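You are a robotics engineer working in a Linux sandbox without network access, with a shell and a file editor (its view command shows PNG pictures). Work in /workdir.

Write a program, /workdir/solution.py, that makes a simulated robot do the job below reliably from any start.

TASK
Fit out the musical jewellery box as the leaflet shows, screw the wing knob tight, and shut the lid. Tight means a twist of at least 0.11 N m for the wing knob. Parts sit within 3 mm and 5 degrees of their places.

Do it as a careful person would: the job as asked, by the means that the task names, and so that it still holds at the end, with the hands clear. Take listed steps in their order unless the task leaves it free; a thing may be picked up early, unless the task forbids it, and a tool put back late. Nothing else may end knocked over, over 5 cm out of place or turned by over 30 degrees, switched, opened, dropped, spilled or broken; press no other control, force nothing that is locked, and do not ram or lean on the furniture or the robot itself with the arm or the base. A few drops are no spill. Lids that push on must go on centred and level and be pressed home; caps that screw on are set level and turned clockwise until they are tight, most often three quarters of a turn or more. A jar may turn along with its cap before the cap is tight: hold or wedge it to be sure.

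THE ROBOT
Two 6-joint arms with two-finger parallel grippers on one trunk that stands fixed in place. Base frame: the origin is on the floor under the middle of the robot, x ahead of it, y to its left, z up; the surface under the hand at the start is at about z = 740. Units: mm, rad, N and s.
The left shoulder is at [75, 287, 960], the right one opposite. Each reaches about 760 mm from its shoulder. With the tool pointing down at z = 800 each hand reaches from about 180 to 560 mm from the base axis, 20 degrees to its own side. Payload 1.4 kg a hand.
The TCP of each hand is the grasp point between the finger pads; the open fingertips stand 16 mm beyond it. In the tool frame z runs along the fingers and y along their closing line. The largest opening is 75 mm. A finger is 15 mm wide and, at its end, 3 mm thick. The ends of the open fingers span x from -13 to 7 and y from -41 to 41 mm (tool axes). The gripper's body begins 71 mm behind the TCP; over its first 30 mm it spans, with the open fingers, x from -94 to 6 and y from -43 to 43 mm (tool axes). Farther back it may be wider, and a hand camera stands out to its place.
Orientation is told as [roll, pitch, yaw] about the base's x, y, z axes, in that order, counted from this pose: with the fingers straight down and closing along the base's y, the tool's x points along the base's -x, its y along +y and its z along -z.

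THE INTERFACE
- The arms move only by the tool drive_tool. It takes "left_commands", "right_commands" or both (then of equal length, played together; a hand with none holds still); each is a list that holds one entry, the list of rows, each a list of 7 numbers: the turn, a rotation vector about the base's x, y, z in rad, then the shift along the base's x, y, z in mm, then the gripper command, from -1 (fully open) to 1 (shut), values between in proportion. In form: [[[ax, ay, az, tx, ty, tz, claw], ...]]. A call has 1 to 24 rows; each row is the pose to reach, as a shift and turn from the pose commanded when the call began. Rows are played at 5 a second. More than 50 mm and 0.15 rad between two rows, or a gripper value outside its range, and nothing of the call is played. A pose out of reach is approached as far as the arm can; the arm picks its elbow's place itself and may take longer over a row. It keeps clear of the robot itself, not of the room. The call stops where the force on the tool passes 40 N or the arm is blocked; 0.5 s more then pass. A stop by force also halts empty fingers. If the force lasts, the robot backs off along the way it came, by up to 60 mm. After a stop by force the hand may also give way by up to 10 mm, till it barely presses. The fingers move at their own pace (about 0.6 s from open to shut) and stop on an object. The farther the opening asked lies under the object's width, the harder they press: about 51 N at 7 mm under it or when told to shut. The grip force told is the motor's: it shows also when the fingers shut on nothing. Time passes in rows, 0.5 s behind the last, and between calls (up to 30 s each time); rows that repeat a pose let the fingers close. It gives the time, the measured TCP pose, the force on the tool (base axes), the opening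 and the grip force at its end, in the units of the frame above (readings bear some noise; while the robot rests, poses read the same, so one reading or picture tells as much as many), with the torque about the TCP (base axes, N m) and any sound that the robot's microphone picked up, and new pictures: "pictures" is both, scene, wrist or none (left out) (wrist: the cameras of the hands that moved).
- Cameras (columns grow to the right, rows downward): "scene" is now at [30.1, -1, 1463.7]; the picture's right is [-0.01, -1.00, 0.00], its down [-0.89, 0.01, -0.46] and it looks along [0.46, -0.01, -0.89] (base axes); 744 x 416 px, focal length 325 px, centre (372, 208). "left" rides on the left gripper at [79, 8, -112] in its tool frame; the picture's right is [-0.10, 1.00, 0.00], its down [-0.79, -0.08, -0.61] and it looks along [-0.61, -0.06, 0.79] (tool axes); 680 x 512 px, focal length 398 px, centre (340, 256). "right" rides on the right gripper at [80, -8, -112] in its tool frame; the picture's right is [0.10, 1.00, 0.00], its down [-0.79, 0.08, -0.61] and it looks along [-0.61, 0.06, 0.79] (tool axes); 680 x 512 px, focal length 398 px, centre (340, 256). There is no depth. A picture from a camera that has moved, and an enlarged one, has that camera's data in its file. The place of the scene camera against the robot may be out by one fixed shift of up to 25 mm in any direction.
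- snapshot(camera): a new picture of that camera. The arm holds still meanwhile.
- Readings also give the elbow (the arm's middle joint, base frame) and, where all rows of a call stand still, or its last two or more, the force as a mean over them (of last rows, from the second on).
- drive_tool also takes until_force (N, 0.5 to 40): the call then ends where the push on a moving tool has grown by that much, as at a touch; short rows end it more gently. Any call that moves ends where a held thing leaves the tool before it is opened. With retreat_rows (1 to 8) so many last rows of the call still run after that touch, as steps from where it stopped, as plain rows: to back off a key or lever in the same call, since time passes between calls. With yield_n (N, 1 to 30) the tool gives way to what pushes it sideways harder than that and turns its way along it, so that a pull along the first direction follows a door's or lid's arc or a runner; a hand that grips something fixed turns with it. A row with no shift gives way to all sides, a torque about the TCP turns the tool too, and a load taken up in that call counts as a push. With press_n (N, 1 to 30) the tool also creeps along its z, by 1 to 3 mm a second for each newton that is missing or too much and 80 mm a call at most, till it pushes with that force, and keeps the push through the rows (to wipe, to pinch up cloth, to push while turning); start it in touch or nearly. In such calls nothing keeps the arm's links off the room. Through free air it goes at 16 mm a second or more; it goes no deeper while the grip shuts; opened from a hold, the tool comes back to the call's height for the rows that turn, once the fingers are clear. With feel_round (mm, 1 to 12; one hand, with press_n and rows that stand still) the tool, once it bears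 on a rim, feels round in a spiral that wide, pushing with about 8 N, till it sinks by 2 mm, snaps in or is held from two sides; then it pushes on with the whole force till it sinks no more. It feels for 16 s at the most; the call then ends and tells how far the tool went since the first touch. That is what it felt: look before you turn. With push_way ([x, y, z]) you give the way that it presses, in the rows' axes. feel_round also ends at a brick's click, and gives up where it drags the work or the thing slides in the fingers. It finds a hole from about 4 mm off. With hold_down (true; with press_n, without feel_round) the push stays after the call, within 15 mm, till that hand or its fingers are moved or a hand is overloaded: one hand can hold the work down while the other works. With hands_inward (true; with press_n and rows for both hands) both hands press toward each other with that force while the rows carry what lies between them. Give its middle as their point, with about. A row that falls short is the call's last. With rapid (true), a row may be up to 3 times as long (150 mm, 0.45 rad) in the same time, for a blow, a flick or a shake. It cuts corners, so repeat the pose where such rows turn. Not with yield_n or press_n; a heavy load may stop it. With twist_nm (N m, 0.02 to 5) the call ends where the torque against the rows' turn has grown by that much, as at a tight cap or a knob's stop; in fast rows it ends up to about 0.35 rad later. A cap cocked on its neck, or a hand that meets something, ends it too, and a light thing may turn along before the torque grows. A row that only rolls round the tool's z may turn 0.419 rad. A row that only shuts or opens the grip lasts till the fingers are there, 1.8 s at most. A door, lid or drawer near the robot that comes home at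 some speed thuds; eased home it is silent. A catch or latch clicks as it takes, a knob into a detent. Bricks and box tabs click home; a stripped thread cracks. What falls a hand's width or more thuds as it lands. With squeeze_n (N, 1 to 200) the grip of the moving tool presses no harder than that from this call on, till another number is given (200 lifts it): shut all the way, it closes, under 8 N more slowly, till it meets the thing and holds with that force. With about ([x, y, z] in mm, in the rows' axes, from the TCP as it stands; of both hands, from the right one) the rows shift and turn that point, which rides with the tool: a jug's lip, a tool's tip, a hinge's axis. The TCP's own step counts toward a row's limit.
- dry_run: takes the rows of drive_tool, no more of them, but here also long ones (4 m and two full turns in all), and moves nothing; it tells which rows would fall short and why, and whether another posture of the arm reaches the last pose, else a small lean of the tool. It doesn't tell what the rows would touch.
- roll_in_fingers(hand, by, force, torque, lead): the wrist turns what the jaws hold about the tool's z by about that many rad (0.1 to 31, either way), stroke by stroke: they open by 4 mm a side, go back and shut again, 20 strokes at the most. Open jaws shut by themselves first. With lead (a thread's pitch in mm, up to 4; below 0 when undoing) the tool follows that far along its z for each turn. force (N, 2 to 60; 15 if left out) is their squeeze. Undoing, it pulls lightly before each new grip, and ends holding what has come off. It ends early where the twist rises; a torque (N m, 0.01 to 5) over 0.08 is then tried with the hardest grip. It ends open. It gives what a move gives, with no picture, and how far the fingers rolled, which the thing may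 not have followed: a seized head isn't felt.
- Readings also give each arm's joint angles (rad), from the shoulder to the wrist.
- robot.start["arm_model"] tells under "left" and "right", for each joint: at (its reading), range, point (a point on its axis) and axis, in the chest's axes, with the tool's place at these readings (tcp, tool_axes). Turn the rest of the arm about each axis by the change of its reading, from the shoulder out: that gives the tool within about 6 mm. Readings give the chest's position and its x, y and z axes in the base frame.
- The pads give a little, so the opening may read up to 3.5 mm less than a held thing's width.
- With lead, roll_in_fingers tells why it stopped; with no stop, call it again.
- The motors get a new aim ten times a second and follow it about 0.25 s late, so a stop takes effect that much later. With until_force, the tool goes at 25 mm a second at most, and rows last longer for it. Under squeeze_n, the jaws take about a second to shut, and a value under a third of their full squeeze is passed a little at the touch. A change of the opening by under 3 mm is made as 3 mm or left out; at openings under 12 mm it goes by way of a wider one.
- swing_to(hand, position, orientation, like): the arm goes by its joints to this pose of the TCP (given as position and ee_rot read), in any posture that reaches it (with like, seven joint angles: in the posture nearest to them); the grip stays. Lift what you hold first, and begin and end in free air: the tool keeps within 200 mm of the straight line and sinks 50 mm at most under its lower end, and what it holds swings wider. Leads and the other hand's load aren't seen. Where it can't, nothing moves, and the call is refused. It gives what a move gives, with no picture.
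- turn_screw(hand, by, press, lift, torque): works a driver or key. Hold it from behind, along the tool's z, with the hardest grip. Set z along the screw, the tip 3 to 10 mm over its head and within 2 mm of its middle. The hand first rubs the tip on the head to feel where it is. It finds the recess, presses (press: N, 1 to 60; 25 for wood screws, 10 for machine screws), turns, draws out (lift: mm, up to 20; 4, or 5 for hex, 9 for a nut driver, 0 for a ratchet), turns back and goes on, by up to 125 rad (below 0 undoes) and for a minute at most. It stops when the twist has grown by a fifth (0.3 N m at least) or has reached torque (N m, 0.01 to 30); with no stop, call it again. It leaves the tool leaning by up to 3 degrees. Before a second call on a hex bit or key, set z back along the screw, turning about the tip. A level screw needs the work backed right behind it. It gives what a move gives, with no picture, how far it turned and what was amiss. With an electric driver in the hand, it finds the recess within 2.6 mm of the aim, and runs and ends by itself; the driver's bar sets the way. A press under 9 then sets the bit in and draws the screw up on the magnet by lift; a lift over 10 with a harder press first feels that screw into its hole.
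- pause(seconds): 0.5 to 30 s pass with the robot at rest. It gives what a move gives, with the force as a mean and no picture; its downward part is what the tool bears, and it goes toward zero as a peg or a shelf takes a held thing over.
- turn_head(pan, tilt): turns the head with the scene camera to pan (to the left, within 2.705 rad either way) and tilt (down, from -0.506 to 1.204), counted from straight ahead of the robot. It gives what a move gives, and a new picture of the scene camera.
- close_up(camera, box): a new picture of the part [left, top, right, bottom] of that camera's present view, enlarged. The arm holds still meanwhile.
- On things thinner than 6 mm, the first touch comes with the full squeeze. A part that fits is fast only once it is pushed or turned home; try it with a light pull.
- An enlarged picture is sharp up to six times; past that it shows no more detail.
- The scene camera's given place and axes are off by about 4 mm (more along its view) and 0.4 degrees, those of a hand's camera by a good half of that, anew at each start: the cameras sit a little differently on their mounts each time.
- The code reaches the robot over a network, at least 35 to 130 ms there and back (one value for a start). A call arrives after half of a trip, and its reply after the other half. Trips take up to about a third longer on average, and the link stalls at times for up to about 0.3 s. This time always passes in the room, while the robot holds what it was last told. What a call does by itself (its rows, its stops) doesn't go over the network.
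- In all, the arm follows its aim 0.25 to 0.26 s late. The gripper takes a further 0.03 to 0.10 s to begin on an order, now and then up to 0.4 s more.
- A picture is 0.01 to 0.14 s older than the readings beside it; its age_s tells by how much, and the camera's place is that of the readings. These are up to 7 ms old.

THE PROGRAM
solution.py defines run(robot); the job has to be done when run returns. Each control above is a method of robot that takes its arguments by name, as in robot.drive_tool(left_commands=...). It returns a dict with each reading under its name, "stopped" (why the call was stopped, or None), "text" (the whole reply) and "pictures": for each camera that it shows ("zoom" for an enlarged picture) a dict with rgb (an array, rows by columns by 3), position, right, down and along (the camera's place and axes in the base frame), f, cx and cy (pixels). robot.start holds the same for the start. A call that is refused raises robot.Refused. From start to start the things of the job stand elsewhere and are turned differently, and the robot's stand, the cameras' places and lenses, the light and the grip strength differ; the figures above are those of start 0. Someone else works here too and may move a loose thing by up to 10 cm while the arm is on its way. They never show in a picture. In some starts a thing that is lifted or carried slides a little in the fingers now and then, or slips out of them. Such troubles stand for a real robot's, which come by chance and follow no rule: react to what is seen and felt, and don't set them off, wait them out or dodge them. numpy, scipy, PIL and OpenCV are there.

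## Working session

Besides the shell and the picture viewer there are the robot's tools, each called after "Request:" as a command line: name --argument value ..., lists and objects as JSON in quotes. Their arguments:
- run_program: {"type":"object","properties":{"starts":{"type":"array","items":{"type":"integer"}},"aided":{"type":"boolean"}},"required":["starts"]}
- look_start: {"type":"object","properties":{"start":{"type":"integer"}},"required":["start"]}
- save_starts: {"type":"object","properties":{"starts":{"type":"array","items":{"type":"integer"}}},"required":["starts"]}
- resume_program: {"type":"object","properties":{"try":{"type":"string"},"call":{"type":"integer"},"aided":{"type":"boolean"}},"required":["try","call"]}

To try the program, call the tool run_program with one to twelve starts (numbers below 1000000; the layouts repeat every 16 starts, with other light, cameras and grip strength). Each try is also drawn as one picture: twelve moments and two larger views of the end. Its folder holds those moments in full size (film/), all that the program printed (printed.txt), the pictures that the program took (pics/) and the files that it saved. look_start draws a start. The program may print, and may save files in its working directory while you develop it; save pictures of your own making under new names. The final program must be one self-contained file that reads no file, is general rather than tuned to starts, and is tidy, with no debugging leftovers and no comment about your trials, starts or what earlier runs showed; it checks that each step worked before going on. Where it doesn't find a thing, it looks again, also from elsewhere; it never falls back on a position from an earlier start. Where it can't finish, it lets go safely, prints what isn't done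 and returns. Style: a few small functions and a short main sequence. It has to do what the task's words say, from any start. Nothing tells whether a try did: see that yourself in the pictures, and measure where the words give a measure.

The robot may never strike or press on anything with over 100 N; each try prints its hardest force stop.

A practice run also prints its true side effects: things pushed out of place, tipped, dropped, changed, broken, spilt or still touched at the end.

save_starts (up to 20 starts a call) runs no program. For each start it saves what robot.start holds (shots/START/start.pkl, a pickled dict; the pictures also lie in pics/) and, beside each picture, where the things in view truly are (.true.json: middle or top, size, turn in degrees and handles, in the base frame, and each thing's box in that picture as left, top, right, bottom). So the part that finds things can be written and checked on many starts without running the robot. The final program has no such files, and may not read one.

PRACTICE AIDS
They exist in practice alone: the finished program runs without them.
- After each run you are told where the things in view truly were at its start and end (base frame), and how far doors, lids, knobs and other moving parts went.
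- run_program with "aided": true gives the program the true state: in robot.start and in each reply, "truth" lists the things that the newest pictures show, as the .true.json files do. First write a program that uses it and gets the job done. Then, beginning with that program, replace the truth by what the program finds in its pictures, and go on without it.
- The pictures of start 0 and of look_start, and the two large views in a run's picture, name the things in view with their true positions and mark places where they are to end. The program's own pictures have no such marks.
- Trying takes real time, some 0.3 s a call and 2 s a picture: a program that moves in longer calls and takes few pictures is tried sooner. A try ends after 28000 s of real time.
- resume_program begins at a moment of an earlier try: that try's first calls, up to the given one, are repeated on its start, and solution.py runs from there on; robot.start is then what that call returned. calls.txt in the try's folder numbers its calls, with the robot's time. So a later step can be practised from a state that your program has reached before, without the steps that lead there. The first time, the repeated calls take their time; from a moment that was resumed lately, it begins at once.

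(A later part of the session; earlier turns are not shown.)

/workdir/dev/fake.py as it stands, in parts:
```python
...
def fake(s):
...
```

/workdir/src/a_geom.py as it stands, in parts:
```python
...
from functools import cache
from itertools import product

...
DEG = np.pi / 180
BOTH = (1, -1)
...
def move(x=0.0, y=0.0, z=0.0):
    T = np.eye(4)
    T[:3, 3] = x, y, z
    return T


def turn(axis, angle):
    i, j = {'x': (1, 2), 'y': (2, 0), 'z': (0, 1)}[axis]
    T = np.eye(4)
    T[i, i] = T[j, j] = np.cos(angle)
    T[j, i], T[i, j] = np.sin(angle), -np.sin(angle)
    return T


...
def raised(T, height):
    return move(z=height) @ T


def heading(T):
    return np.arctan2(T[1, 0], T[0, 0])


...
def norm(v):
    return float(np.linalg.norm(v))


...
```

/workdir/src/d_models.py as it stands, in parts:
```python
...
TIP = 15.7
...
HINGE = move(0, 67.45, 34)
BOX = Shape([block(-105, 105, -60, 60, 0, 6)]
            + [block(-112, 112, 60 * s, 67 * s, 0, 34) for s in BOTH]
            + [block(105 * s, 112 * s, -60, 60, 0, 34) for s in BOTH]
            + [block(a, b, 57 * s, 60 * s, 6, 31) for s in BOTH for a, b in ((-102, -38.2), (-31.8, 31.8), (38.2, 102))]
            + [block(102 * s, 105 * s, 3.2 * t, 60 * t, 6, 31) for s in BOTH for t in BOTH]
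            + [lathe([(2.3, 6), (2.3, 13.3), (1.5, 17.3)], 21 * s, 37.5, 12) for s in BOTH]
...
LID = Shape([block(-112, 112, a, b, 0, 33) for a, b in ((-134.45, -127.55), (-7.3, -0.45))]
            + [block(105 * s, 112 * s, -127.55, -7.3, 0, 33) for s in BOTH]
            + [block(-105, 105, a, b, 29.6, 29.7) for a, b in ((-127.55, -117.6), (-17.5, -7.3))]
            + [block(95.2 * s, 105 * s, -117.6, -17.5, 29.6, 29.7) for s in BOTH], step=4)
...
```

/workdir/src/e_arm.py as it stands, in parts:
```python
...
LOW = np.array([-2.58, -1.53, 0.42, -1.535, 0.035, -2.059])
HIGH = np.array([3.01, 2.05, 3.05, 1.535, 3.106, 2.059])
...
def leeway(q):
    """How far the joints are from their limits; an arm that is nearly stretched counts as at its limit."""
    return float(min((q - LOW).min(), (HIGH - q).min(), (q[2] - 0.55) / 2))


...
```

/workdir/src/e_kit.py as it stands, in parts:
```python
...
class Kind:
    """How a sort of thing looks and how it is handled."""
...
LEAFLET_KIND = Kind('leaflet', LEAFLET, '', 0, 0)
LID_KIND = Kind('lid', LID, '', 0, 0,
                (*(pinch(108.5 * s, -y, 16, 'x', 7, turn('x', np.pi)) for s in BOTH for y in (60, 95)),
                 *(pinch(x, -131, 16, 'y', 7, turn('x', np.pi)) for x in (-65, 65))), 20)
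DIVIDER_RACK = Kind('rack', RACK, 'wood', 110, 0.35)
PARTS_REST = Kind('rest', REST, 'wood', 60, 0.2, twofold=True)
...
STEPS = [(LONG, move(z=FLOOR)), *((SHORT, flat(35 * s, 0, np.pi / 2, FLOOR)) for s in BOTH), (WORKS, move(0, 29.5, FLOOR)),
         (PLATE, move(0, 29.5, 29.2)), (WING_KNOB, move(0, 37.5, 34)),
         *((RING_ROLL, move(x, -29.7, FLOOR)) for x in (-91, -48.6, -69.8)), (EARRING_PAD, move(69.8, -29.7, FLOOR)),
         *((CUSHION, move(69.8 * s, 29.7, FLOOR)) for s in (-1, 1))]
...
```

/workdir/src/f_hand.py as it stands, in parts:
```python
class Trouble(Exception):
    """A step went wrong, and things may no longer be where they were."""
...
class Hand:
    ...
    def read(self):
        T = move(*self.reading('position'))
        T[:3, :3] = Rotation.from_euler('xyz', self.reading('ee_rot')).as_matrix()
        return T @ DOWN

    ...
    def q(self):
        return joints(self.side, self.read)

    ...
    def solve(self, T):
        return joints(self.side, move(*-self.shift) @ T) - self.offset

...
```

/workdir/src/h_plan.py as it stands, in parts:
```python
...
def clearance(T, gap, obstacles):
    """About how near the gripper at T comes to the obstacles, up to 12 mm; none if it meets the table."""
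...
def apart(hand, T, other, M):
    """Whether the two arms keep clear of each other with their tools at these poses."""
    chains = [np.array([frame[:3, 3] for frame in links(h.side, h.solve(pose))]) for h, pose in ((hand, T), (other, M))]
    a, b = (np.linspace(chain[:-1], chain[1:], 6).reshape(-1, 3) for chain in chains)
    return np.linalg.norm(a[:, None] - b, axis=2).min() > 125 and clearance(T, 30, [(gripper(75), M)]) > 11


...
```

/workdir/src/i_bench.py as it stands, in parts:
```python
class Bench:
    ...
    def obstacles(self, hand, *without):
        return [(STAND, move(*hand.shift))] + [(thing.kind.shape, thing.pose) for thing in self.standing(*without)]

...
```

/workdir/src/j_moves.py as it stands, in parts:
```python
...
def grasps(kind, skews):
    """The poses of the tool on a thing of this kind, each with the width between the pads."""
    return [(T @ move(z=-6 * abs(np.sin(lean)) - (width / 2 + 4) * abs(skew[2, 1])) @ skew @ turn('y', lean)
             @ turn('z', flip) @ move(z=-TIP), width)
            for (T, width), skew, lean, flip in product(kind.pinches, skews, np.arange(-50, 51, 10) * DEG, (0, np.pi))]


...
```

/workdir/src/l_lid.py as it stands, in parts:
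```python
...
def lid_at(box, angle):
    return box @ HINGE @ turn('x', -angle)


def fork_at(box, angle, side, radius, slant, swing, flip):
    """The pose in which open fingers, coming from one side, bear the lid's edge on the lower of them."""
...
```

```bash
cd /workdir; cat src/j_moves.py src/l_lid.py; cat dev/link.py dev/e11.py dev/e12.py
```

```text
# ---------------------------------------------------------------- choosing how to move a thing

@dataclass
class Hold:
    """A way for a hand to hold a thing at a place."""
    cost: float
    hand: Hand
    grasp: np.ndarray  # the tool's pose on the thing
    width: float
    place: np.ndarray
    gap: float  # how far the fingers can open there
    rise: float = 0  # how far over the place the thing has to be let go


def grasps(kind, skews):
    """The poses of the tool on a thing of this kind, each with the width between the pads."""
    return [(T @ move(z=-6 * abs(np.sin(lean)) - (width / 2 + 4) * abs(skew[2, 1])) @ skew @ turn('y', lean)
             @ turn('z', flip) @ move(z=-TIP), width)
            for (T, width), skew, lean, flip in product(kind.pinches, skews, np.arange(-50, 51, 10) * DEG, (0, np.pi))]


def holds(bench, thing, place, choice, spares, margin, drop=0):
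    """The ways to hold the thing at a place, or up to drop over it, with the fingers opened by one of the spares."""
    for hand, (grasp, width) in product(bench.hands, choice):
        T = place @ grasp
        cost = effort(hand, T) if tilt(T) < 56 * DEG else np.inf
        if cost < np.inf:
            obstacles, itself = bench.obstacles(hand, thing), [(thing.kind.shape, place)]
            for rise, spare in product(np.arange(drop + 1), spares):
                gap = min(width + spare, 75)
                if (clearance(raised(T, rise), gap, obstacles) > margin and clearance(T, gap, itself) > 1
                        and clearance(raised(T, LIFT), gap, obstacles[:1]) > 3):
                    yield Hold(cost + (rise / 10) ** 2 + 4 / spare, hand, grasp, width, place, gap, rise)
                    break


def meeting(giver, taker):
    """The cost and the pose of a thing in the air that passes from one hold to the other."""
    if clearance(raised(taker.grasp, 2 * TABLE), taker.width + 16,
                 [(gripper(round(giver.width + 10)), raised(giver.grasp, 2 * TABLE))]) < 3.5:
        return np.inf, None
    left, right = (hold.grasp[:3, 2] for hold in sorted((giver, taker), key=lambda hold: hold.hand.side))
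    level = np.eye(4)
    level[:3, :3] = Rotation.align_vectors([(0, 0, -1), (0, 1, 0)], [left + right, right - left])[0].as_matrix()
    poses = [flat(340, 0, yaw, TABLE + 160) @ turn('y', pitch) @ turn('x', lean) @ level
             for yaw, pitch, lean in product((0, -0.4, 0.4), (0, -0.4), (0, -0.3, 0.3))]
    costs = [sum(effort(hold.hand, T @ hold.grasp, (0,)) for hold in (giver, taker)) / 8 for T in poses]
    return min(costs), poses[np.argmin(costs)]


def cheapest(picks, puts):
    """The cost of the best way from one of the picks to one of the puts, and that way: pick, meeting and put."""
    best = np.inf, None
    for pick, put in sorted(product(picks, puts), key=lambda pair: pair[0].cost + pair[1].cost):
        cost = pick.cost + put.cost
        if pick.hand is put.hand and pick.grasp is put.grasp and cost < best[0]:
            best = cost, (pick, None, put)
        elif pick.hand is not put.hand and cost + 8 < best[0] and pick.grasp[:3, 2] @ put.grasp[:3, 2] < 0.3:
            awkward, T = meeting(pick, put)
            best = min(best, (cost + 8 + awkward, (pick, T, put)), key=lambda item: item[0])
    return best


def way_for(bench, thing, seat):
    """The next move that brings the thing to its seat: straight there, or to a handier spot on the table first."""
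    kind, choice = thing.kind, grasps(thing.kind, [move()])
    picks = list(holds(bench, thing, thing.pose, choice, (20, 13, 8), 3))
    if not picks:
        skews = [turn(axis, s * angle * DEG) for axis, angle in (('z', 15), ('z', 30), ('x', 14)) for s in BOTH]
        picks = list(holds(bench, thing, thing.pose, grasps(kind, skews), (24, 16), 2))
    puts = [replace(put, cost=3 * put.cost) for half in range(1 + kind.twofold)
            for put in holds(bench, thing, bench.box.pose @ seat @ turn('z', np.pi * half), choice, (7,), 1, kind.drop)]
    best = cheapest(picks, puts)
    if picks and puts and kind.stands and best[0] > min(put.cost for put in puts) + 5:
        easy = sorted(puts, key=lambda put: put.cost)[:6]
        spots = sorted(bench.spots, key=lambda spot: norm(spot - (330, -230 * SIDE[easy[0].hand.side])))
        stops, first = [], choice if thing.pose[2, 2] < 0.9 else [(pick.grasp, pick.width) for pick in picks]
        for (x, y), yaw in product(spots[:9:3], np.arange(0, 360, 45) * DEG):
            onward = cheapest(holds(bench, thing, flat(x, y, yaw), [(put.grasp, put.width) for put in easy], (20,), 3), easy)[0]
            stops += [replace(stop, cost=stop.cost / 2 + onward + 2) for stop in
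                      holds(bench, thing, flat(x, y, yaw), first if onward < best[0] - 3 else [], (16,), 2)]
        best = min(best, cheapest(picks, stops), key=lambda item: item[0])
    note('way', kind.name, best[0], best[1] and [(h.hand.side, round(tilt(h.place @ h.grasp) / DEG), h.width, h.gap, int(h.rise)) for h in best[1][::2]])
    if best[1] is None:
        raise Trouble(f'no hand can move the {kind.name}')
    return best[1]


# ---------------------------------------------------------------- moving things

def take(bench, thing, hold):
    """Picks a thing up."""
    hand = hold.hand
    hand.grip(hold.gap)
    bench.reach(hand, thing.pose @ hold.grasp)
    for height, seen, reach in ((50, thing.holder or thing, 25), (10, thing, 5)):
        hand.glide(raised(thing.pose @ hold.grasp, height))
        bench.sight(hand, seen, reach)
    T = thing.pose @ hold.grasp
    hand.glide(T, 5)
    hand.settle(T, 1.2)
    hand.seize(thing, hold)
    thing.holder = None
    hand.glide(raised(hand.pose, 12), 4)
    hand.glide(raised(T, LIFT))
    hand.check_load(hand.look())


def lower(hand, T, middle, size):
    """Lowers the tool to T; where its load catches on a rim, feels round about its middle till it sinks."""
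    radii = [0.8, 1.3, 1.8, 2.4, 3.0, 3.6]
    while (above := hand.pose[2, 3] - T[2, 3]) > 1.6:
        hand.glide(raised(T, max(above - 6, -1.5)), 2)
        now = hand.pose[2, 3] - T[2, 3]
        note('lower', hand.reading('contact_force'), between(T, hand.pose))
        if now > max(above - 2.5, 1.6):
            if not radii:
                raise Trouble(f'the {hand.load.kind.name} does not go in')
            radius = radii.pop(0)
            ring = [nudge(middle, radius * np.array([np.cos(a), np.sin(a), 0, 0, 0, np.sin(1.5 * a) / size]))
                    for a in np.linspace(0, 4 * np.pi, 17)]
            hand.follow([hand.solve(raised(M @ inv(middle) @ T, now)) for M in ring + [middle]], 2.5)
            note('ring', radius, hand.reading('contact_force'), between(T, hand.pose))


def bring_in(bench, hold):
    """Lowers the load into the box."""
    hand, kind, seat = hold.hand, hold.hand.load.kind, inv(bench.box.pose) @ hold.place

    def tool(height):
        return raised(bench.box.pose @ seat @ inv(hand.held), height)

    bench.reach(hand, tool(0))
    for height, reach in ((kind.entry + 24, 15), (kind.entry + 9, 4)):
        hand.glide(tool(height))
        bench.sight(hand, bench.box, reach)
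    hand.glide(tool(kind.entry + 4), 3)
    hand.settle(tool(kind.entry + 4), 0.6)
    note('over', 0, between(tool(kind.entry + 4), hand.pose))
    lower(hand, tool(hold.rise), bench.box.pose @ seat, kind.shape.radius)
    return seat


def let_go(hand, gap):
    """Opens the fingers and draws them up."""
    hand.slacken()
    hand.grip(gap)
    hand.load = None
    hand.glide(raised(hand.pose, 10), 4)
    hand.glide(raised(hand.pose, 40))


def pass_over(bench, pick, meet, put):
    """Passes the load from one hand to the other."""
    giver, taker, thing = pick.hand, put.hand, pick.hand.load
    bench.go(giver, meet @ inv(giver.held))
    giver.check_load(giver.look())
    pose = giver.pose @ giver.held
    shape = joined((giver.form, move()), (Shape(fingers(giver.gap + 1, FINGER[:3]), 50), inv(giver.held)), step=1.5)
    taker.grip(min(put.width + 16, 75))
    bench.go(taker, pose @ put.grasp @ move(z=-70))
    for back, reach in ((45, 15), (18, 4)):
        taker.glide(pose @ put.grasp @ move(z=-back), 6)
        view = taker.look()
        view.pose = taker.pose @ taker.mount
        T, support = locate(view, shape, pose, reach * np.array([0.6, 0.6, 0.6, 0.002, 0.002, 0.002]), reach)
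        note('pass', support, between(pose, T))
        pose = T
        if support < 0.3:
            raise Trouble(f'the {thing.kind.name} is not to be seen in the {giver.side} hand')
    taker.glide(pose @ put.grasp, 3)
    taker.settle(pose @ put.grasp, 1)
    taker.seize(thing, put)
    giver.grip(min(pick.width + 12, 75))
    giver.load = None
    giver.glide(giver.pose @ move(z=-50), 6)
    bench.park(giver)
    taker.check_load(taker.look())


def fit(bench, thing, seat):
    """Brings a thing to its seat in the box."""
    while thing.holder is not bench.box:
        pick, meet, put = way_for(bench, thing, seat)
        take(bench, thing, pick)
        if meet is not None:
            pass_over(bench, pick, meet, put)
        if put.place[2, 3] > TABLE + 2:
            thing.slot, thing.holder = bring_in(bench, put), bench.box
        else:
            set_down(bench, put)
        thing.pose = bench.box.pose @ thing.slot if thing.holder else put.place
        let_go(put.hand, put.gap)
    return put.hand


def set_down(bench, hold):
    hand = hold.hand
    T = hold.place @ inv(hand.held)
    bench.reach(hand, T)
    hand.check_load(hand.look())
    T = hold.place @ inv(hand.held)
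    hand.glide(raised(T, 10))
    hand.glide(raised(T, -3), 3)


# ---------------------------------------------------------------- the lid

FORK = 60  # the opening of the fingers that carry the lid between them


def lid_at(box, angle):
    return box @ HINGE @ turn('x', -angle)


def fork_at(box, angle, side, radius, slant, swing, flip):
    """The pose in which open fingers, coming from one side, bear the lid's edge on the lower of them."""
    lid = lid_at(box, angle)
    along = (box @ turn('z', swing))[:3, :3] @ (-side * np.sin(slant), 0, -np.cos(slant))
    T = move(*apply(lid, (112 * side, -radius, np.interp(angle / DEG, (55, 95), (0, 33)))))
    T[:3, :3] = Rotation.align_vectors([along, lid[:3, 2]], [(0, 0, 1), (0, 1, 0)], (np.inf, 1))[0].as_matrix()
    overlap = np.interp(angle / DEG, (5, 25), (9, 18))
    return T @ move(0, np.interp(angle / DEG, (55, 95), (FORK / 2, -FORK / 2)), overlap - TIP) @ turn('z', flip)


def track_cost(bench, hand, track, gap):
    """How awkward a list of poses is for the hand, each with the lid's angle there."""
    cost = max(0.1 / max(leeway(hand.solve(T)), 1e-3) for _, T in track) ** 2
    fixed = bench.obstacles(hand, bench.box) + [(BOX, bench.box.pose)]
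    if cost < 4 and all(clearance(T, gap, fixed) > 0.5 and clearance(raised(T, -8 * (angle > 0.3)), gap, fixed[:2]) > 3
                        and clearance(T, gap + 10, [(LID, lid_at(bench.box.pose, angle))]) > 1 for angle, T in track[::-1]):
        return cost
    return np.inf


def lid_plan(bench):
    """How one hand raises the lid by a wall and the other then carries it down: for each, the hand and its track."""
    box = bench.box.pose
    for top in (135 * DEG, 145 * DEG):
        lifts, forks = [], []
        for hand, (grasp, _) in product(bench.hands, grasps(LID_KIND, [move()])):
            track = [(angle, lid_at(box, angle) @ grasp) for angle in np.linspace(np.pi, top, 13)]
            cost = track_cost(bench, hand, track[::6], 24) + effort(hand, track[0][1]) / 4
            lifts += [(cost + 60 / norm(grasp[1:3, 3]), hand, track)] * (cost < np.inf)
        for hand, side, first, last, slant, swing, flip in product(
                bench.hands, BOTH, (100, 65), (115, 80), (45 * DEG, 58 * DEG), np.arange(-40, 41, 20) * DEG, (0, np.pi)):
            def pose(angle):
                return angle, fork_at(box, angle, side, np.interp(angle, (0.3, top), (last, first)), slant, swing, flip)

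            cost = track_cost(bench, hand, [pose(angle) for angle in np.linspace(top, 12 / last, 6)], FORK)
            if cost < np.inf:
                forks.append((cost + swing ** 2 + 60 / first + 100 / last, hand,
                              [pose(angle) for angle in np.linspace(top, 12 / last, 36)]))
        for (_, lifter, lift), (_, carrier, fork) in sorted(product(lifts, forks), key=lambda pair: pair[0][0] + pair[1][0]):
            if lifter is not carrier and all(apart(lifter, lift[-1][1] @ move(z=-back), carrier, fork[0][1] @ move(z=-out))
                                             for back, out in ((0, 0), (0, 50), (50, 0))):
                return lifter, [T for _, T in lift], carrier, [T for _, T in fork]
    raise Trouble('there is no way to shut the lid')


import pickle, time, sys
np.set_printoptions(suppress=True,linewidth=200,precision=2)
LOG=[]; TAG=[None]; NOTES=open('notes.txt','w'); STATE=[None]; TRUTH={}
def dd(d): return np.r_[d[:3],d[3:]/DEG].round(1)
def note(*a):
    f=lambda x: ' '.join('%.1f'%v for v in dd(x)).join('[]') if isinstance(x,np.ndarray) and x.shape==(6,) else '%.2f'%x if isinstance(x,float) else str(x)
    print('%d %.0fs'%(len(LOG),STATE[0]['time'] if STATE[0] else 0),*map(f,a),file=NOTES,flush=True)
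_call=Link.call
def _logged(s,name,**kw):
    try: r=_call(s,name,**kw)
    except Trouble as t: note('REFUSED',t); raise
    STATE[0]=s.state
    if r.get('sound'): note('SOUND',r['sound'])
    if r.get('stopped'): note('STOPPED',r['stopped'])
    LOG.append(dict(name=name,kw=kw,r={k:v for k,v in r.items() if k!='pictures'})); return r
Link.call=_logged
FITS=[]
_locate=locate
def locate(view,shape,T,spread,reach,*a,**k):
    out=_locate(view,shape,T,spread,reach,*a,**k)
    img=view.rgb.copy(); img[~view.mask]=img[~view.mask]//2+60
    _,_,uv,nm=outline(view,shape,out[0])
    if len(uv):
        off,w=match_edges(view,uv,nm,2)
        for p,o,ww in zip(uv,off,w): cv2.circle(img,tuple(np.round(p*16).astype(int).tolist()),14,(0,255,0) if ww>0.2 and abs(o)<1 else (255,0,255),-1,cv2.LINE_AA,4)
    cv2.imwrite('fit%03d_%d.jpg'%(len(LOG),len(FITS)),img[...,::-1])
    FITS.append(dict(n=len(LOG),rgb=cv2.imencode('.png',view.rgb)[1],f=view.f,centre=view.centre,pose=view.pose,mask=np.packbits(view.mask),solids=shape.solids,T=T,spread=spread,reach=reach,out=out,blockers=[(b.solids,M,m) for b,M,m in view.blockers]))
    return out
def save(): pickle.dump(LOG,open('log.pkl','wb')); pickle.dump(FITS,open('fits.pkl','wb'))
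def truth(r,name):
    t=r.get('truth',[]); t=t['things'] if isinstance(t,dict) else t
    return [x for x in t if x['name']==name]

CK={}; BASE=[0]
def checkpoint(b,tag):
    CK[tag]=dict(n=len(LOG)+BASE[0],rise=b.rise,spots=b.spots,things=[dict(pose=t.pose,slot=t.slot,fallen=t.fallen,holder=t.holder and b.things.index(t.holder)) for t in b.things],
        hands=[{**{k:v for k,v in vars(h).items() if k not in('link','load','form')},'load':h.load and b.things.index(h.load),'form':h.form and (h.form.solids,h.form.step,h.form.crease)} for h in b.hands])
    note('CHECKPOINT',tag,CK[tag]['n']); pickle.dump(CK,open('ck.pkl','wb'))
def restore(robot,blob):
    import base64,zlib
    cks=pickle.loads(zlib.decompress(base64.b64decode(blob))); b=Bench.__new__(Bench); b.link=Link(robot); b.things=kit(); b.box=b.things[0]; c=cks
    b.rise,b.spots,BASE[0]=c['rise'],c['spots'],c['n']; b.hands=[]
    for t,d in zip(b.things,c['things']): vars(t).update(d); t.holder=None if d['holder'] is None else b.things[d['holder']]
    for d in c['hands']:
        h=Hand.__new__(Hand); vars(h).update(d); h.link=b.link; h.load=None if d['load'] is None else b.things[d['load']]; h.form=d['form'] and Shape(*d['form']); b.hands.append(h)
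    return b
def tell(b,*names):
    r=b.link.call('snapshot',camera='scene')
    note('TRUTH',[{k:v for k,v in t.items() if k not in('name','size','box')} for n in names for t in truth(r,n)])
def run(robot):
    b=Bench(robot)
    try:
        b.survey(); note('missing',[t.kind.name for t in b.things if t.pose is None])
        for h in b.hands: b.learn(h)
        for k,(kind,seat) in enumerate(STEPS):
            checkpoint(b,str(k))
            th=min((t for t in b.things if t.kind is kind and t.holder is not b.box),key=lambda t:norm((t.pose-b.box.pose)[:2,3]))
            if kind is WING_KNOB:
                pick,meet,put=way_for(b,th,seat); take(b,th,pick); pass_over(b,pick,meet,put); h=put.hand
                slot=inv(b.box.pose)@put.place; tool=lambda z: raised(b.box.pose@slot@inv(h.held),z)
                b.reach(h,tool(0))
                for z,reach in ((30,15),(15,4)): h.glide(tool(z)); b.sight(h,b.box,reach)
                checkpoint(b,'knob'); return
            h=fit(b,th,seat); v=b.sight(h,b.box,6)
            v.blockers=[x for x in v.blockers if x[0] is not kind.shape]+[(BOX,b.box.pose,-1)]; v.pose=h.pose@h.mount
            T,s=locate(v,kind.shape,b.box.pose@th.slot,(2,2,3,.03,.03,.03),4); note('CHECK',s,between(b.box.pose@th.slot,T))
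        b.park(*b.hands)
    except Trouble as t: note('TROUBLE',t); print(t)
    finally: save()
def run(robot):
    b=restore(robot,BLOB); h=b.hands[1]; L=b.link
    try:
        knob=h.pose@h.held; slot=inv(b.box.pose)@knob; yaw=np.round(heading(slot)/np.pi)*np.pi
        tool=lambda z,a=0: b.box.pose@flat(0,37.5,yaw-a*DEG,z)@inv(h.held)
        def show(k,pic=True):
            K=inv(b.box.pose)@h.pose@h.held; r=L.call('snapshot',camera='right') if pic else {}; t=truth(r,'wing knob'); bx=truth(r,'jewellery box')
            print(k,K[:3,3].round(1),'%.1f'%((yaw-heading(K))/DEG%360),'lag %.1f'%(between(h.aim,h.read)[5]/DEG),h.reading('contact_force'),h.reading('torque')[2],h.gap,L.state.get('sound') or '',t and (t[0]['centre'][2],t[0]['yaw']),bx and bx[0]['yaw'])
        h.glide(tool(45),3); h.settle(tool(45),.6); h.glide(tool(37),1.5); z=40
        tight=False
        for k in range(19):
            for a in ((0,) if k<11 else range(0,180,20)):
                n=180 if k<11 else 20
                h.follow([h.solve(tool(z,c)) for c in np.linspace(a,a+n,n//8+2)[1:]],3)
                tq=abs(h.reading('torque')[2]); lag=between(h.aim,h.read)[5]/DEG
                if (a+n==180 and k>8) or tq>.12 or lag>1.8: show('%d %d'%(k,a+n))
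                tight+=tq>.16
                if tight>3: break
            z=(inv(b.box.pose)@h.pose@h.held)[2,3]
            h.slacken(); h.grip(40)
            if tight>3 or k==18: break
            h.follow([h.solve(tool(z,c)) for c in np.linspace(180,0,23)[1:]]); h.slacken(); h.grip(0,30)
        h.glide(raised(h.pose,25)); show('off'); L.call('close_up',camera='right',box=[240,100,440,250])
    except Trouble as t: print(t)
    finally: save()
```

```bash
cd /workdir; cat dev/env.py dev/fake.py /tmp/p.py /tmp/l.py /tmp/f.py dev/fg.py dev/blob.py
```

```text
import glob
for f in sorted(glob.glob('/workdir/src/*.py'))+['/workdir/dev/tools.py']: exec(compile(open(f).read(),f,'exec'))
exec(open('/workdir/dev/env.py').read())
from types import SimpleNamespace as NS
ALL=pickle.load(open('/workdir/dev/layouts.pkl','rb'))
NM={'box':'jewellery box','rack':'divider rack','rest':'parts rest','movement':'music movement','cover':'movement cover','pillow':'watch pillow'}
def fake(s):
    b=Bench(NS(start=pickle.load(open('/workdir/shots/0/start.pkl','rb')))); pool=list(ALL[s])
    for t in b.things:
        n=NM.get(t.kind.name,t.kind.name); tr=[x for x in pool if x['name']==n]
        if t.holder: t.pose=t.holder.pose@t.slot; continue
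        if n=='leaflet': t.pose=flat(b.box.pose[0,3]+(215 if s!=6 else 150),b.box.pose[1,3],-np.pi/2); continue
        if n=='divider rack':
            l=[x for x in pool if x['name']=='long divider'][0]; d=np.array(l['centre'][:2])-[x for x in pool if x['name']=='short divider'][0]['centre'][:2]
            t.pose=flat(*l['centre'][:2],np.arctan2(d[1],d[0])-np.pi/2)@move(0,-45); continue
        if not tr: print(s,'no',n); continue
        x=tr[0]; pool.remove(x); t.pose=flat(*x['centre'][:2],(x['yaw']+90*(n=='divider rack'))*DEG)@t.kind.rests[0]
        if n=='wing knob': t.pose=t.pose@move(z=-13)
    spots(b); return b
def spots(b):
    pts=np.array(list(product(range(260,480,20),range(-420,420,20))),float); hull=ConvexHull([t.pose[:2,3] for t in b.standing()]).equations
    allp=np.vstack([apply(t.pose,t.kind.shape.points)[:,:2] for t in b.standing()]); inb=lambda p:(lambda q:abs(q[0])<112 and -67<q[1]<202)(apply(inv(b.box.pose),(*p,740)))
    b.spots=[p for p in pts if np.linalg.norm(allp-p,axis=1).min()>50 and not inb(p) and (hull[:,:2]@p+hull[:,2]).max()<0]
exec(open('/workdir/dev/fake.py').read())
for s in map(int,sys.argv[1:]):
    b=fake(s); out=[]; t0=time.time()
    for kind,seat in STEPS:
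        th=[t for t in b.things if t.kind is kind and t.holder is not b.box and t.pose is not None]
        if not th: continue
        th=min(th,key=lambda t:norm((t.pose-b.box.pose)[:2,3])); o=kind.name.split()[-1][:3]
        for k in range(3):
            try: pick,meet,put=way_for(b,th,seat)
            except Trouble: o+=' FAIL'; break
            f=lambda h:'%s%d'%(h.hand.side[0].upper(),round(tilt(h.place@h.grasp)/DEG))
            o+=' '+f(pick)+('>'+f(put) if meet is not None else '')+('' if put.place[2,3]>742 else '~')+('*' if pick.gap<min(75,pick.width+13) else '')
            th.pose=put.place
            if put.place[2,3]>742: o+='^%d'%put.rise if put.rise else ''; break
        th.slot=seat; th.holder=b.box; th.pose=b.box.pose@seat; out.append(o)
    print(s,'|'.join(out),'%.0fs'%(time.time()-t0),flush=True)
exec(open('/workdir/dev/fake.py').read())
for s in map(int,sys.argv[1:]):
    b=fake(s); t0=time.time()
    for kind,seat in STEPS:
        th=[t for t in b.things if t.kind is kind and t.holder is not b.box][0]; th.slot=seat; th.holder=b.box; th.pose=b.box.pose@seat
    try:
        A,la,B,fk=lid_plan(b); f=lambda T:(inv(b.box.pose)@T)
        print(s,A.side,f(la[0])[:3,3].round(),round(tilt(la[0])/DEG),round(tilt(la[-1])/DEG),'%.2f'%min(leeway(A.solve(T)) for T in la),'|',B.side,f(fk[0])[:3,3].round(),f(fk[-1])[:3,3].round(),f(fk[0])[:3,2],'%.2f'%min(leeway(B.solve(T)) for T in fk),'%.0fs'%(time.time()-t0),flush=True)
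    except Trouble as t: print(s,t)
exec(open('/workdir/dev/env.py').read())
ALL=pickle.load(open('dev/layouts.pkl','rb'))
NM={'box':'jewellery box','rack':'divider rack','rest':'parts rest','movement':'music movement','cover':'movement cover','pillow':'watch pillow'}
for s in map(int,sys.argv[1:]):
    L=load(f'012_start{s}'); t0=time.time(); V=[View(p) for p in pics(L,'tile')]
    P=scene_plan(V,0); T=sightings(P,hues(P)['walnut'],JEWEL_BOX,OPEN_BOX,JEWEL_BOX.rests,20)[0][1]; P=scene_plan(V,740-T[2,3])
    K=kit(); find(P,K); out=[]
    for t in K:
        n=NM.get(t.kind.name,t.kind.name); tr=[x for x in ALL[s%16] if x['name']==n]
        if t.pose is None: out.append(n+' MISSING'); continue
        c=apply(t.pose,(t.kind.shape.corners.min(0)+t.kind.shape.corners.max(0))/2*(t.kind is not JEWEL_BOX))
        if tr and n!='leaflet':
            e=min((c[:2]-x['centre'][:2] for x in tr),key=norm)
            if n=='jewellery box': e0=e
            if norm(e-e0)>5: out.append('%s %s'%(n,(e-e0).round()))
    print(s,e0,out,'%.0fs'%(time.time()-t0))
    P.rgb=P.rgb.copy(); P.mask[:]=True; overlay(P,[(t.kind.shape,t.pose) for t in K if t.pose is not None]).resize((640,395)).save(f'/tmp/f{s}.png')
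import sys,glob
sys.path.insert(0,'/workdir')
from util import *
run=sys.argv[1]; fs=sorted(glob.glob(f'/workdir/runs/{run}/fit*.jpg'),key=lambda f:int(f.split('_')[-1][:-4]))
w=int(sys.argv[2]); sel=[f for f in fs if any(int(f.split('/fit')[-1][:3])==int(a) for a in sys.argv[3:])] if len(sys.argv)>3 else fs
ims=[]
for f in sel:
    i=Image.open(f).resize((w,w*512//680),Image.LANCZOS); ImageDraw.Draw(i).text((3,3),f.split('/')[-1],fill=(255,255,0)); ims.append(i)
grid(ims,min(len(ims),1400//w),'/tmp/a.png')
import sys,pickle,zlib,base64
c=pickle.load(open(f'/workdir/runs/{sys.argv[1]}/ck.pkl','rb'))[sys.argv[2]]
open('/workdir/dev/_blob.py','w').write('BLOB=%r\n'%base64.b64encode(zlib.compress(pickle.dumps(c))).decode()); print('call',c['n'])
```

View /workdir/start0/pics/000_scene.png

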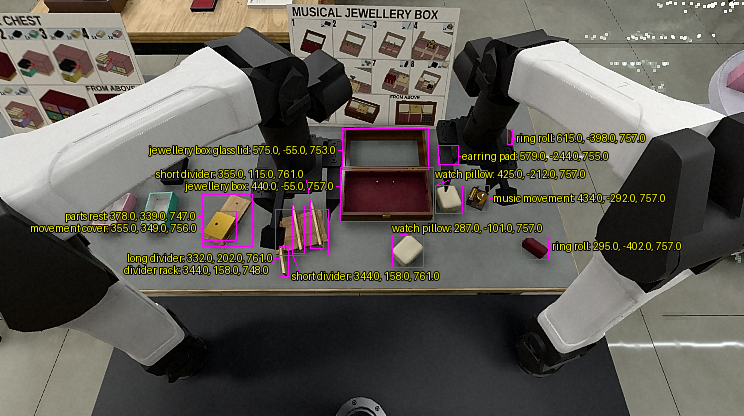

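```bash
cd /workdir; python3 - <<'E'
s=open('src/l_lid.py').read()
s=s.replace("""            lifts += [(cost + 60 / norm(grasp[1:3, 3]), hand, track)] * (cost < np.inf)
""","""            if cost < np.inf:
                lifts.append((cost + 60 / norm(grasp[1:3, 3]), hand, track))
""")
open('src/l_lid.py','w').write(s)
E
cp /tmp/p.py /tmp/l.py /tmp/f.py dev/; (python3 /tmp/l.py 0 1 2 3 4 5 6 7 > /tmp/l1.txt 2>&1 &) ; python3 /tmp/l.py 8 9 10 11 12 13 14 15 > /tmp/l2.txt 2>&1; sleep 5; cat /tmp/l1.txt /tmp/l2.txt
```

```text
0 there is no way to shut the lid
1 there is no way to shut the lid
2 there is no way to shut the lid
3 there is no way to shut the lid
4 there is no way to shut the lid
5 left [-77. 198.  33.] 50 63 0.30 | right [ 98. 137.  92.] [ 95. -43.  71.] [-0.71 -0.   -0.71] 0.21 1s
6 there is no way to shut the lid
7 there is no way to shut the lid
8 left [-68. 198.  35.] 10 46 0.44 | right [100. 139.  97.] [102. -43.  75.] [-0.85 -0.   -0.53] 0.28 1s
9 there is no way to shut the lid
10 right [ 68. 198.  35.] 10 46 0.36 | left [-106.  113.   74.] [-101.  -47.   75.] [ 0.8  -0.29 -0.53] 0.19 1s
11 there is no way to shut the lid
12 there is no way to shut the lid
13 left [-108.  157.   35.] 20 65 0.26 | right [104. 136.  95.] [ 95. -49.  71.] [-0.66 -0.24 -0.71] 0.20 1s
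14 there is no way to shut the lid
15 no parts rest
15 there is no way to shut the lid
```

```bash
cd /workdir; cat > /tmp/l2.py <<'E'
exec(open('/workdir/dev/fake.py').read())
from collections import Counter
for s in map(int,sys.argv[1:]):
    bench=b=fake(s); t0=time.time()
    for kind,seat in STEPS:
        th=[t for t in b.things if t.kind is kind and t.holder is not b.box][0]; th.slot=seat; th.holder=b.box; th.pose=b.box.pose@seat
    box=b.box.pose
    def why(hand,track,gap):
        lw=[leeway(hand.solve(T)) for _,T in track]
        if min(lw)<0.05: 
            k=int(np.argmin(lw)); q=hand.solve(track[k][1]); j=np.minimum(q-LOW,HIGH-q); j[2]=min(j[2],(q[2]-.55)/2); return 'reach%d j%d'%(k,j.argmin())
        fixed = bench.obstacles(hand, bench.box) + [(BOX, bench.box.pose)]
        for k,(angle,T) in enumerate(track):
            if clearance(T,gap,fixed)<=.5: return 'fixed%d'%k
            if clearance(raised(T, -8 * (angle > 0.3)), gap, fixed[:2]) <= 3: return 'leaflet%d'%k
            if clearance(T, gap + 10, [(LID, lid_at(bench.box.pose, angle))]) <= 1: return 'lid%d'%k
        return 'ok'
    for top in (135*DEG,):
        c=Counter(); d=Counter()
        for hand, (grasp, _) in product(bench.hands, grasps(LID_KIND, [move()])):
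            track = [(angle, lid_at(box, angle) @ grasp) for angle in np.linspace(np.pi, top, 13)]
            c[hand.side[0],why(hand,track[::6],24)]+=1
        for hand, side, first, last, slant, swing, flip in product(
                bench.hands, BOTH, (100, 65), (115, 80), (45 * DEG, 58 * DEG), np.arange(-40, 41, 20) * DEG, (0, np.pi)):
            def pose(angle):
                return angle, fork_at(box, angle, side, np.interp(angle, (0.3, top), (last, first)), slant, swing, flip)
            d[hand.side[0],side,why(hand,[pose(angle) for angle in np.linspace(top, 12 / last, 6)], FORK)]+=1
        print(s,'lift',sorted(c.items())); print('  fork',sorted(d.items()))
E
python3 /tmp/l2.py 0 4 12
```

```text
0 lift [(('l', 'fixed1'), 3), (('l', 'fixed2'), 1), (('l', 'reach0 j2'), 107), (('l', 'reach0 j5'), 1), (('l', 'reach2 j3'), 2), (('l', 'reach2 j5'), 18), (('r', 'fixed0'), 2), (('r', 'fixed1'), 3), (('r', 'fixed2'), 2), (('r', 'ok'), 1), (('r', 'reach0 j2'), 94), (('r', 'reach0 j5'), 5), (('r', 'reach2 j3'), 3), (('r', 'reach2 j5'), 22)]
  fork [(('l', -1, 'lid0'), 8), (('l', -1, 'lid1'), 8), (('l', -1, 'reach0 j2'), 23), (('l', -1, 'reach0 j5'), 26), (('l', -1, 'reach5 j5'), 15), (('l', 1, 'reach0 j2'), 55), (('l', 1, 'reach1 j2'), 8), (('l', 1, 'reach2 j2'), 11), (('l', 1, 'reach3 j2'), 6), (('r', -1, 'reach0 j2'), 54), (('r', -1, 'reach1 j2'), 8), (('r', -1, 'reach2 j2'), 11), (('r', -1, 'reach3 j2'), 5), (('r', -1, 'reach4 j5'), 2), (('r', 1, 'lid0'), 4), (('r', 1, 'lid1'), 4), (('r', 1, 'reach0 j2'), 23), (('r', 1, 'reach0 j5'), 24), (('r', 1, 'reach1 j3'), 1), (('r', 1, 'reach2 j3'), 2), (('r', 1, 'reach4 j5'), 2), (('r', 1, 'reach5 j5'), 20)]
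4 lift [(('l', 'fixed0'), 1), (('l', 'fixed1'), 3), (('l', 'reach0 j2'), 107), (('l', 'reach0 j5'), 1), (('l', 'reach2 j3'), 1), (('l', 'reach2 j5'), 19), (('r', 'fixed0'), 1), (('r', 'reach0 j2'), 117), (('r', 'reach2 j5'), 14)]
  fork [(('l', -1, 'lid0'), 4), (('l', -1, 'lid1'), 4), (('l', -1, 'reach0 j2'), 39), (('l', -1, 'reach0 j5'), 22), (('l', -1, 'reach5 j5'), 11), (('l', 1, 'reach0 j2'), 56), (('l', 1, 'reach1 j2'), 9), (('l', 1, 'reach2 j2'), 11), (('l', 1, 'reach3 j2'), 4), (('r', -1, 'reach0 j2'), 58), (('r', -1, 'reach1 j2'), 9), (('r', -1, 'reach2 j2'), 10), (('r', -1, 'reach3 j2'), 3), (('r', 1, 'lid1'), 2), (('r', 1, 'reach0 j2'), 62), (('r', 1, 'reach0 j5'), 16)]
12 lift [(('l', 'fixed0'), 2), (('l', 'fixed1'), 1), (('l', 'reach0 j2'), 118), (('l', 'reach2 j5'), 11), (('r', 'fixed0'), 1), (('r', 'fixed1'), 5), (('r', 'fixed2'), 2), (('r', 'ok'), 1), (('r', 'reach0 j2'), 91), (('r', 'reach0 j5'), 5), (('r', 'reach2 j3'), 4), (('r', 'reach2 j5'), 23)]
  fork [(('l', -1, 'lid0'), 2), (('l', -1, 'lid1'), 6), (('l', -1, 'reach0 j2'), 48), (('l', -1, 'reach0 j5'), 20), (('l', -1, 'reach1 j5'), 4), (('l', 1, 'reach0 j2'), 55), (('l', 1, 'reach1 j2'), 8), (('l', 1, 'reach2 j2'), 12), (('l', 1, 'reach3 j2'), 5), (('r', -1, 'reach0 j2'), 52), (('r', -1, 'reach1 j2'), 7), (('r', -1, 'reach2 j2'), 10), (('r', -1, 'reach3 j2'), 3), (('r', -1, 'reach4 j5'), 4), (('r', -1, 'reach5 j5'), 4), (('r', 1, 'ok'), 4), (('r', 1, 'reach0 j2'), 32), (('r', 1, 'reach0 j5'), 16), (('r', 1, 'reach4 j5'), 4), (('r', 1, 'reach5 j5'), 24)]
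```

```bash
cd /workdir; python3 - <<'E'
s=open('src/e_kit.py').read()
a=s.index("LID_KIND = Kind("); b=s.index("DIVIDER_RACK = Kind(")
open('src/e_kit.py','w').write(s[:a]+s[b:])
E
cat > src/l_lid.py <<'E'


# ---------------------------------------------------------------- the lid

BALANCE = 73 * DEG  # the lid falls shut from below this angle and open from above it


def lid_at(box, angle):
    return box @ HINGE @ turn('x', -angle)


def lifting(box, top, spot, leans, flip):
    """The track of fingers that raise the lid by a wall; a side wall turns between them as their lean changes."""
    def at(angle):
        lean = np.interp(angle, (top, np.pi), leans[::-1])
        way = turn('x', lean) @ turn('z', np.pi / 2) if abs(spot[0]) > 100 else turn('y', lean)
        return lid_at(box, angle) @ move(*spot, 10) @ way @ turn('z', flip) @ move(z=7 - TIP), 22
    return at


def carrying(box, top, corner, swings, leans, flip):
    """The track of open fingers that carry a corner of the lid between them and at last slide out from under it."""
    def at(angle):
        swing = np.interp(angle, (0.2, top), swings[::-1])
        lean = np.interp(angle, (0.2, BALANCE, top), (45 * DEG, *leans[::-1]))
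        overlap = min(22, 135 * angle - 4)
        gap = min(75, (33 + 22 * abs(np.sin(lean))) / np.cos(lean) + 12)
        bearing = np.clip(lean / (15 * DEG), -1, 1)
        edge = (move(96 * corner, -118.45, 16.5 * (1 - bearing)) @ turn('z', corner * swing)
                @ move(y=-16 / max(np.sin(swing), np.cos(swing))) @ turn('x', -np.pi / 2 - lean))
        return lid_at(box, angle) @ edge @ move(0, -bearing * gap / 2, overlap - TIP) @ turn('z', flip), gap
    return at


def workable(bench, tracks, angles, wanted):
    """The handiest few of the hands' tracks that keep clear of everything at these angles of the lid."""
    def cost(hand, track):
        return max((0.1 / max(leeway(hand.solve(track(angle)[0])), 1e-3)) ** 2 for angle in angles)

    def clear(hand, track):
        things = bench.obstacles(hand, bench.box)
        return all(clearance(T, gap, things[:2]) > 8 and clearance(T, gap, things + [(BOX, bench.box.pose)]) > 0.5
                   and clearance(T, gap + 8, [(LID, lid_at(bench.box.pose, angle))]) > 1
                   for angle in angles for T, gap in [track(angle)])

    rated = sorted(((cost(hand, track) + extra, hand, track) for hand in bench.hands for extra, track in tracks),
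                   key=lambda item: item[0])
    return [item for side in bench.hands
            for item in islice((item for item in rated if item[1] is side and item[0] < 6 and clear(*item[1:])), wanted)]


def lid_plan(bench):
    """How one hand raises the lid and the other takes it over: the angle for that, and each hand with its track."""
    box, flips, plans = bench.box.pose, (0, np.pi), []
    walls = [((108.5 * s, -y), (first, last)) for s, y, first, last in
             product(BOTH, (50, 80), np.radians((0, 25, 50)), np.radians((-45, -20, 5)))]
    walls += [((x, -131), (lean, lean)) for x in (-65, 0, 65) for lean in np.radians((-40, -20, 0, 20, 40))]
    for top in np.radians((95, 115, 135)):
        lifts = workable(bench, [(30 / -spot[1] + abs(leans[0] - leans[1]) / 4, lifting(box, top, spot, leans, flip))
                                 for (spot, leans), flip in product(walls, flips)], np.linspace(np.pi, top, 4), 20)
        forks = workable(bench, [(abs(swings[0] - swings[1]) / 3 - leans[0], carrying(box, top, corner, swings, leans, flip))
                                 for corner, swings, leans, flip in product(
                                     BOTH, product(np.radians((0, 22, 45, 68, 90)), repeat=2),
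                                     np.radians(((0, 0), (-15, 0), (-30, -10))), flips)], np.linspace(top, 0.04, 5), 30)
        pairs = ((a + b + top / 2, top, lifter, lift, carrier, fork) for (a, lifter, lift), (b, carrier, fork) in
                 sorted(product(lifts, forks), key=lambda pair: pair[0][0] + pair[1][0]) if lifter is not carrier
                 and all(apart(lifter, lift(top)[0] @ move(z=-back), carrier, fork(top)[0] @ move(z=-out))
                         for back, out in ((0, 0), (0, 50), (50, 0))))
        plans += islice(pairs, 1)
    if not plans:
        raise Trouble('there is no way to shut the lid')
    return min(plans, key=lambda plan: plan[0])[1:]
E
sed -i 's/^from itertools import product/from itertools import islice, product/' src/a_geom.py
cat > dev/l.py <<'E'
exec(open('/workdir/dev/fake.py').read())
for s in map(int,sys.argv[1:]):
    b=fake(s); t0=time.time()
    for kind,seat in STEPS:
        th=[t for t in b.things if t.kind is kind and t.holder is not b.box][0]; th.slot=seat; th.holder=b.box; th.pose=b.box.pose@seat
    try:
        top,A,la,B,fk=lid_plan(b); cv=lambda f:{k:(np.degrees(c.cell_contents).round().tolist() if k in('leans','swings','flip') else c.cell_contents) for k,c in zip(f.__code__.co_freevars,f.__closure__) if k not in('box','top')}
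        print(s,round(top/DEG),A.side,*cv(la).values(),'%.2f'%min(leeway(A.solve(la(a)[0])) for a in np.linspace(np.pi,top,20)),'|',B.side,*cv(fk).values(),'%.2f'%min(leeway(B.solve(fk(a)[0])) for a in np.linspace(top,0.03,30)),'%.0fs'%(time.time()-t0),flush=True)
    except Trouble as t: print(s,t,flush=True)
E
(python3 dev/l.py 0 1 2 3 4 5 6 7 > /tmp/l1.txt 2>&1 &) ; python3 dev/l.py 8 9 10 11 12 13 14 15 > /tmp/l2.txt 2>&1; sleep 10; cat /tmp/l1.txt /tmp/l2.txt
```

```text
0 95 right 0.0 [25.0, -20.0] (108.5, -80) 0.30 | left -1 180.0 [0.0, 0.0] [68.0, 45.0] 0.33 4s
1 95 right 0.0 [25.0, -20.0] (108.5, -80) 0.48 | left -1 180.0 [0.0, 0.0] [68.0, 68.0] 0.34 4s
2 95 right 0.0 [25.0, -20.0] (108.5, -80) 0.32 | left -1 180.0 [0.0, 0.0] [45.0, 45.0] 0.23 4s
3 95 left 0.0 [25.0, -20.0] (-108.5, -50) 0.17 | right 1 180.0 [0.0, 0.0] [22.0, 22.0] 0.17 5s
4 95 left 0.0 [25.0, -20.0] (-108.5, -50) 0.09 | right 1 0.0 [-30.0, -10.0] [45.0, 45.0] 0.25 2s
5 95 right 0.0 [25.0, -20.0] (108.5, -80) 0.40 | left -1 180.0 [0.0, 0.0] [68.0, 90.0] 0.20 5s
6 there is no way to shut the lid
7 95 left 0.0 [25.0, -20.0] (-108.5, -80) 0.28 | right 1 180.0 [0.0, 0.0] [68.0, 68.0] 0.23 3s
8 115 left 180.0 [20.0, 20.0] (-65, -131) 0.55 | right 1 180.0 [-15.0, 0.0] [45.0, 90.0] 0.23 6s
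9 95 right 0.0 [25.0, -20.0] (108.5, -80) 0.48 | left -1 180.0 [0.0, 0.0] [68.0, 68.0] 0.34 4s
10 95 right 0.0 [0.0, -20.0] (108.5, -80) 0.36 | left -1 0.0 [0.0, 0.0] [68.0, 68.0] 0.35 5s
11 95 right 0.0 [25.0, -20.0] (108.5, -50) 0.19 | left -1 180.0 [-15.0, 0.0] [68.0, 45.0] 0.24 2s
12 95 right 0.0 [25.0, -20.0] (108.5, -80) 0.27 | left -1 180.0 [0.0, 0.0] [90.0, 45.0] 0.25 3s
13 there is no way to shut the lid
14 95 right 0.0 [25.0, -20.0] (108.5, -50) 0.30 | left -1 180.0 [0.0, 0.0] [68.0, 68.0] 0.33 3s
15 no parts rest
15 95 right 0.0 [25.0, -20.0] (108.5, -50) 0.11 | left -1 180.0 [-15.0, 0.0] [68.0, 45.0] 0.30 2s
```

```bash
cd /workdir; cat > /tmp/l2.py <<'E'
exec(open('/workdir/dev/fake.py').read())
_w=workable
cv=lambda f:[(np.degrees(c.cell_contents).round().tolist() if k in('leans','swings','flip') else c.cell_contents) for k,c in zip(f.__code__.co_freevars,f.__closure__) if k not in('box','top')]
def workable(b,tr,an,w):
    r=_w(b,tr,an,w); print(round(min(an[0],an[-1] if an[-1]>1 else 9)/DEG),len(r))
    for h in b.hands:
        x=[i for i in r if i[1] is h]; print('   ',h.side,len(x),[(round(c,1),*cv(t)) for c,_,t in x[:4]])
    return r
for s in map(int,sys.argv[1:]):
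    b=fake(s); print(s,b.box.pose[:3,3],heading(b.box.pose)/DEG)
    for kind,seat in STEPS:
        th=[t for t in b.things if t.kind is kind and t.holder is not b.box][0]; th.slot=seat; th.holder=b.box; th.pose=b.box.pose@seat
    try: lid_plan(b)
    except Trouble as t: print(t)
E
python3 /tmp/l2.py 6 13 | sed 's/np.float64//g'
```

```text
6 [507. -33. 740.] -174.0
95 4
    left 0 []
    right 4 [((1.0), 0.0, [-40.0, -40.0], (-65, -131)), ((3.4), 180.0, [0.0, -45.0], (108.5, -50)), ((3.4), 0.0, [-40.0, -40.0], (0, -131)), ((3.5), 180.0, [25.0, -45.0], (108.5, -50))]
95 60
    left 30 [((0.2), 1, 0.0, [0.0, 0.0], [68.0, 45.0]), ((0.3), 1, 0.0, [-15.0, 0.0], [45.0, 45.0]), ((0.3), 1, 0.0, [0.0, 0.0], [68.0, 68.0]), ((0.4), 1, 0.0, [0.0, 0.0], [68.0, 22.0])]
    right 30 [((0.1), 1, 0.0, [0.0, 0.0], [68.0, 68.0]), ((0.2), 1, 0.0, [0.0, 0.0], [45.0, 68.0]), ((0.2), 1, 0.0, [0.0, 0.0], [68.0, 90.0]), ((0.3), 1, 0.0, [0.0, 0.0], [45.0, 45.0])]
115 10
    left 0 []
    right 10 [((0.3), 0.0, [-40.0, -40.0], (0, -131)), ((0.3), 0.0, [-40.0, -40.0], (-65, -131)), ((0.3), 0.0, [-40.0, -40.0], (65, -131)), ((0.6), 180.0, [0.0, -45.0], (108.5, -80))]
115 54
    left 24 [((0.5), 1, 0.0, [0.0, 0.0], [90.0, 45.0]), ((0.5), 1, 0.0, [0.0, 0.0], [90.0, 68.0]), ((0.6), 1, 0.0, [-15.0, 0.0], [90.0, 45.0]), ((0.6), 1, 0.0, [-15.0, 0.0], [68.0, 45.0])]
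    right 30 [((0.2), 1, 0.0, [0.0, 0.0], [68.0, 68.0]), ((0.2), 1, 0.0, [0.0, 0.0], [45.0, 68.0]), ((0.3), 1, 0.0, [0.0, 0.0], [45.0, 45.0]), ((0.3), 1, 0.0, [0.0, 0.0], [45.0, 90.0])]
135 19
    left 0 []
    right 19 [((0.3), 0.0, [-40.0, -40.0], (65, -131)), ((0.3), 0.0, [-40.0, -40.0], (0, -131)), ((0.3), 0.0, [-20.0, -20.0], (65, -131)), ((0.3), 0.0, [-40.0, -40.0], (-65, -131))]
135 42
    left 12 [((0.7), 1, 0.0, [-15.0, 0.0], [90.0, 45.0]), ((0.7), 1, 0.0, [-15.0, 0.0], [90.0, 68.0]), ((0.8), 1, 0.0, [-15.0, 0.0], [90.0, 22.0]), ((0.9), 1, 0.0, [-30.0, -10.0], [90.0, 45.0])]
    right 30 [((0.2), 1, 0.0, [0.0, 0.0], [45.0, 68.0]), ((0.3), 1, 0.0, [0.0, 0.0], [45.0, 45.0]), ((0.3), 1, 0.0, [0.0, 0.0], [45.0, 90.0]), ((0.3), 1, 0.0, [0.0, 0.0], [22.0, 68.0])]
there is no way to shut the lid
13 [ 300. -145.  740.] -90.0
95 5
    left 1 [((0.6), 0.0, [25.0, -20.0], (-108.5, -80))]
    right 4 [((0.6), 0.0, [25.0, -20.0], (-108.5, -80)), ((0.8), 0.0, [0.0, -20.0], (-108.5, -80)), ((1.5), 0.0, [0.0, -20.0], (108.5, -80)), ((1.6), 0.0, [25.0, -20.0], (108.5, -80))]
95 0
    left 0 []
    right 0 []
115 21
    left 3 [((0.5), 0.0, [25.0, 5.0], (-108.5, -80)), ((0.6), 0.0, [25.0, -20.0], (-108.5, -80)), ((0.8), 0.0, [25.0, -20.0], (-108.5, -50))]
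    right 18 [((0.3), 0.0, [0.0, 0.0], (65, -131)), ((0.3), 0.0, [0.0, 0.0], (0, -131)), ((0.4), 180.0, [0.0, 0.0], (0, -131)), ((0.5), 180.0, [0.0, 0.0], (65, -131))]
115 0
    left 0 []
    right 0 []
135 24
    left 4 [((0.5), 0.0, [25.0, 5.0], (-108.5, -80)), ((0.6), 0.0, [25.0, -20.0], (-108.5, -80)), ((0.7), 0.0, [25.0, 5.0], (-108.5, -50)), ((0.8), 0.0, [25.0, -20.0], (-108.5, -50))]
    right 20 [((0.3), 0.0, [0.0, 0.0], (65, -131)), ((0.3), 180.0, [0.0, 0.0], (65, -131)), ((0.3), 0.0, [0.0, 0.0], (0, -131)), ((0.4), 0.0, [0.0, 5.0], (108.5, -80))]
135 0
    left 0 []
    right 0 []
there is no way to shut the lid
```

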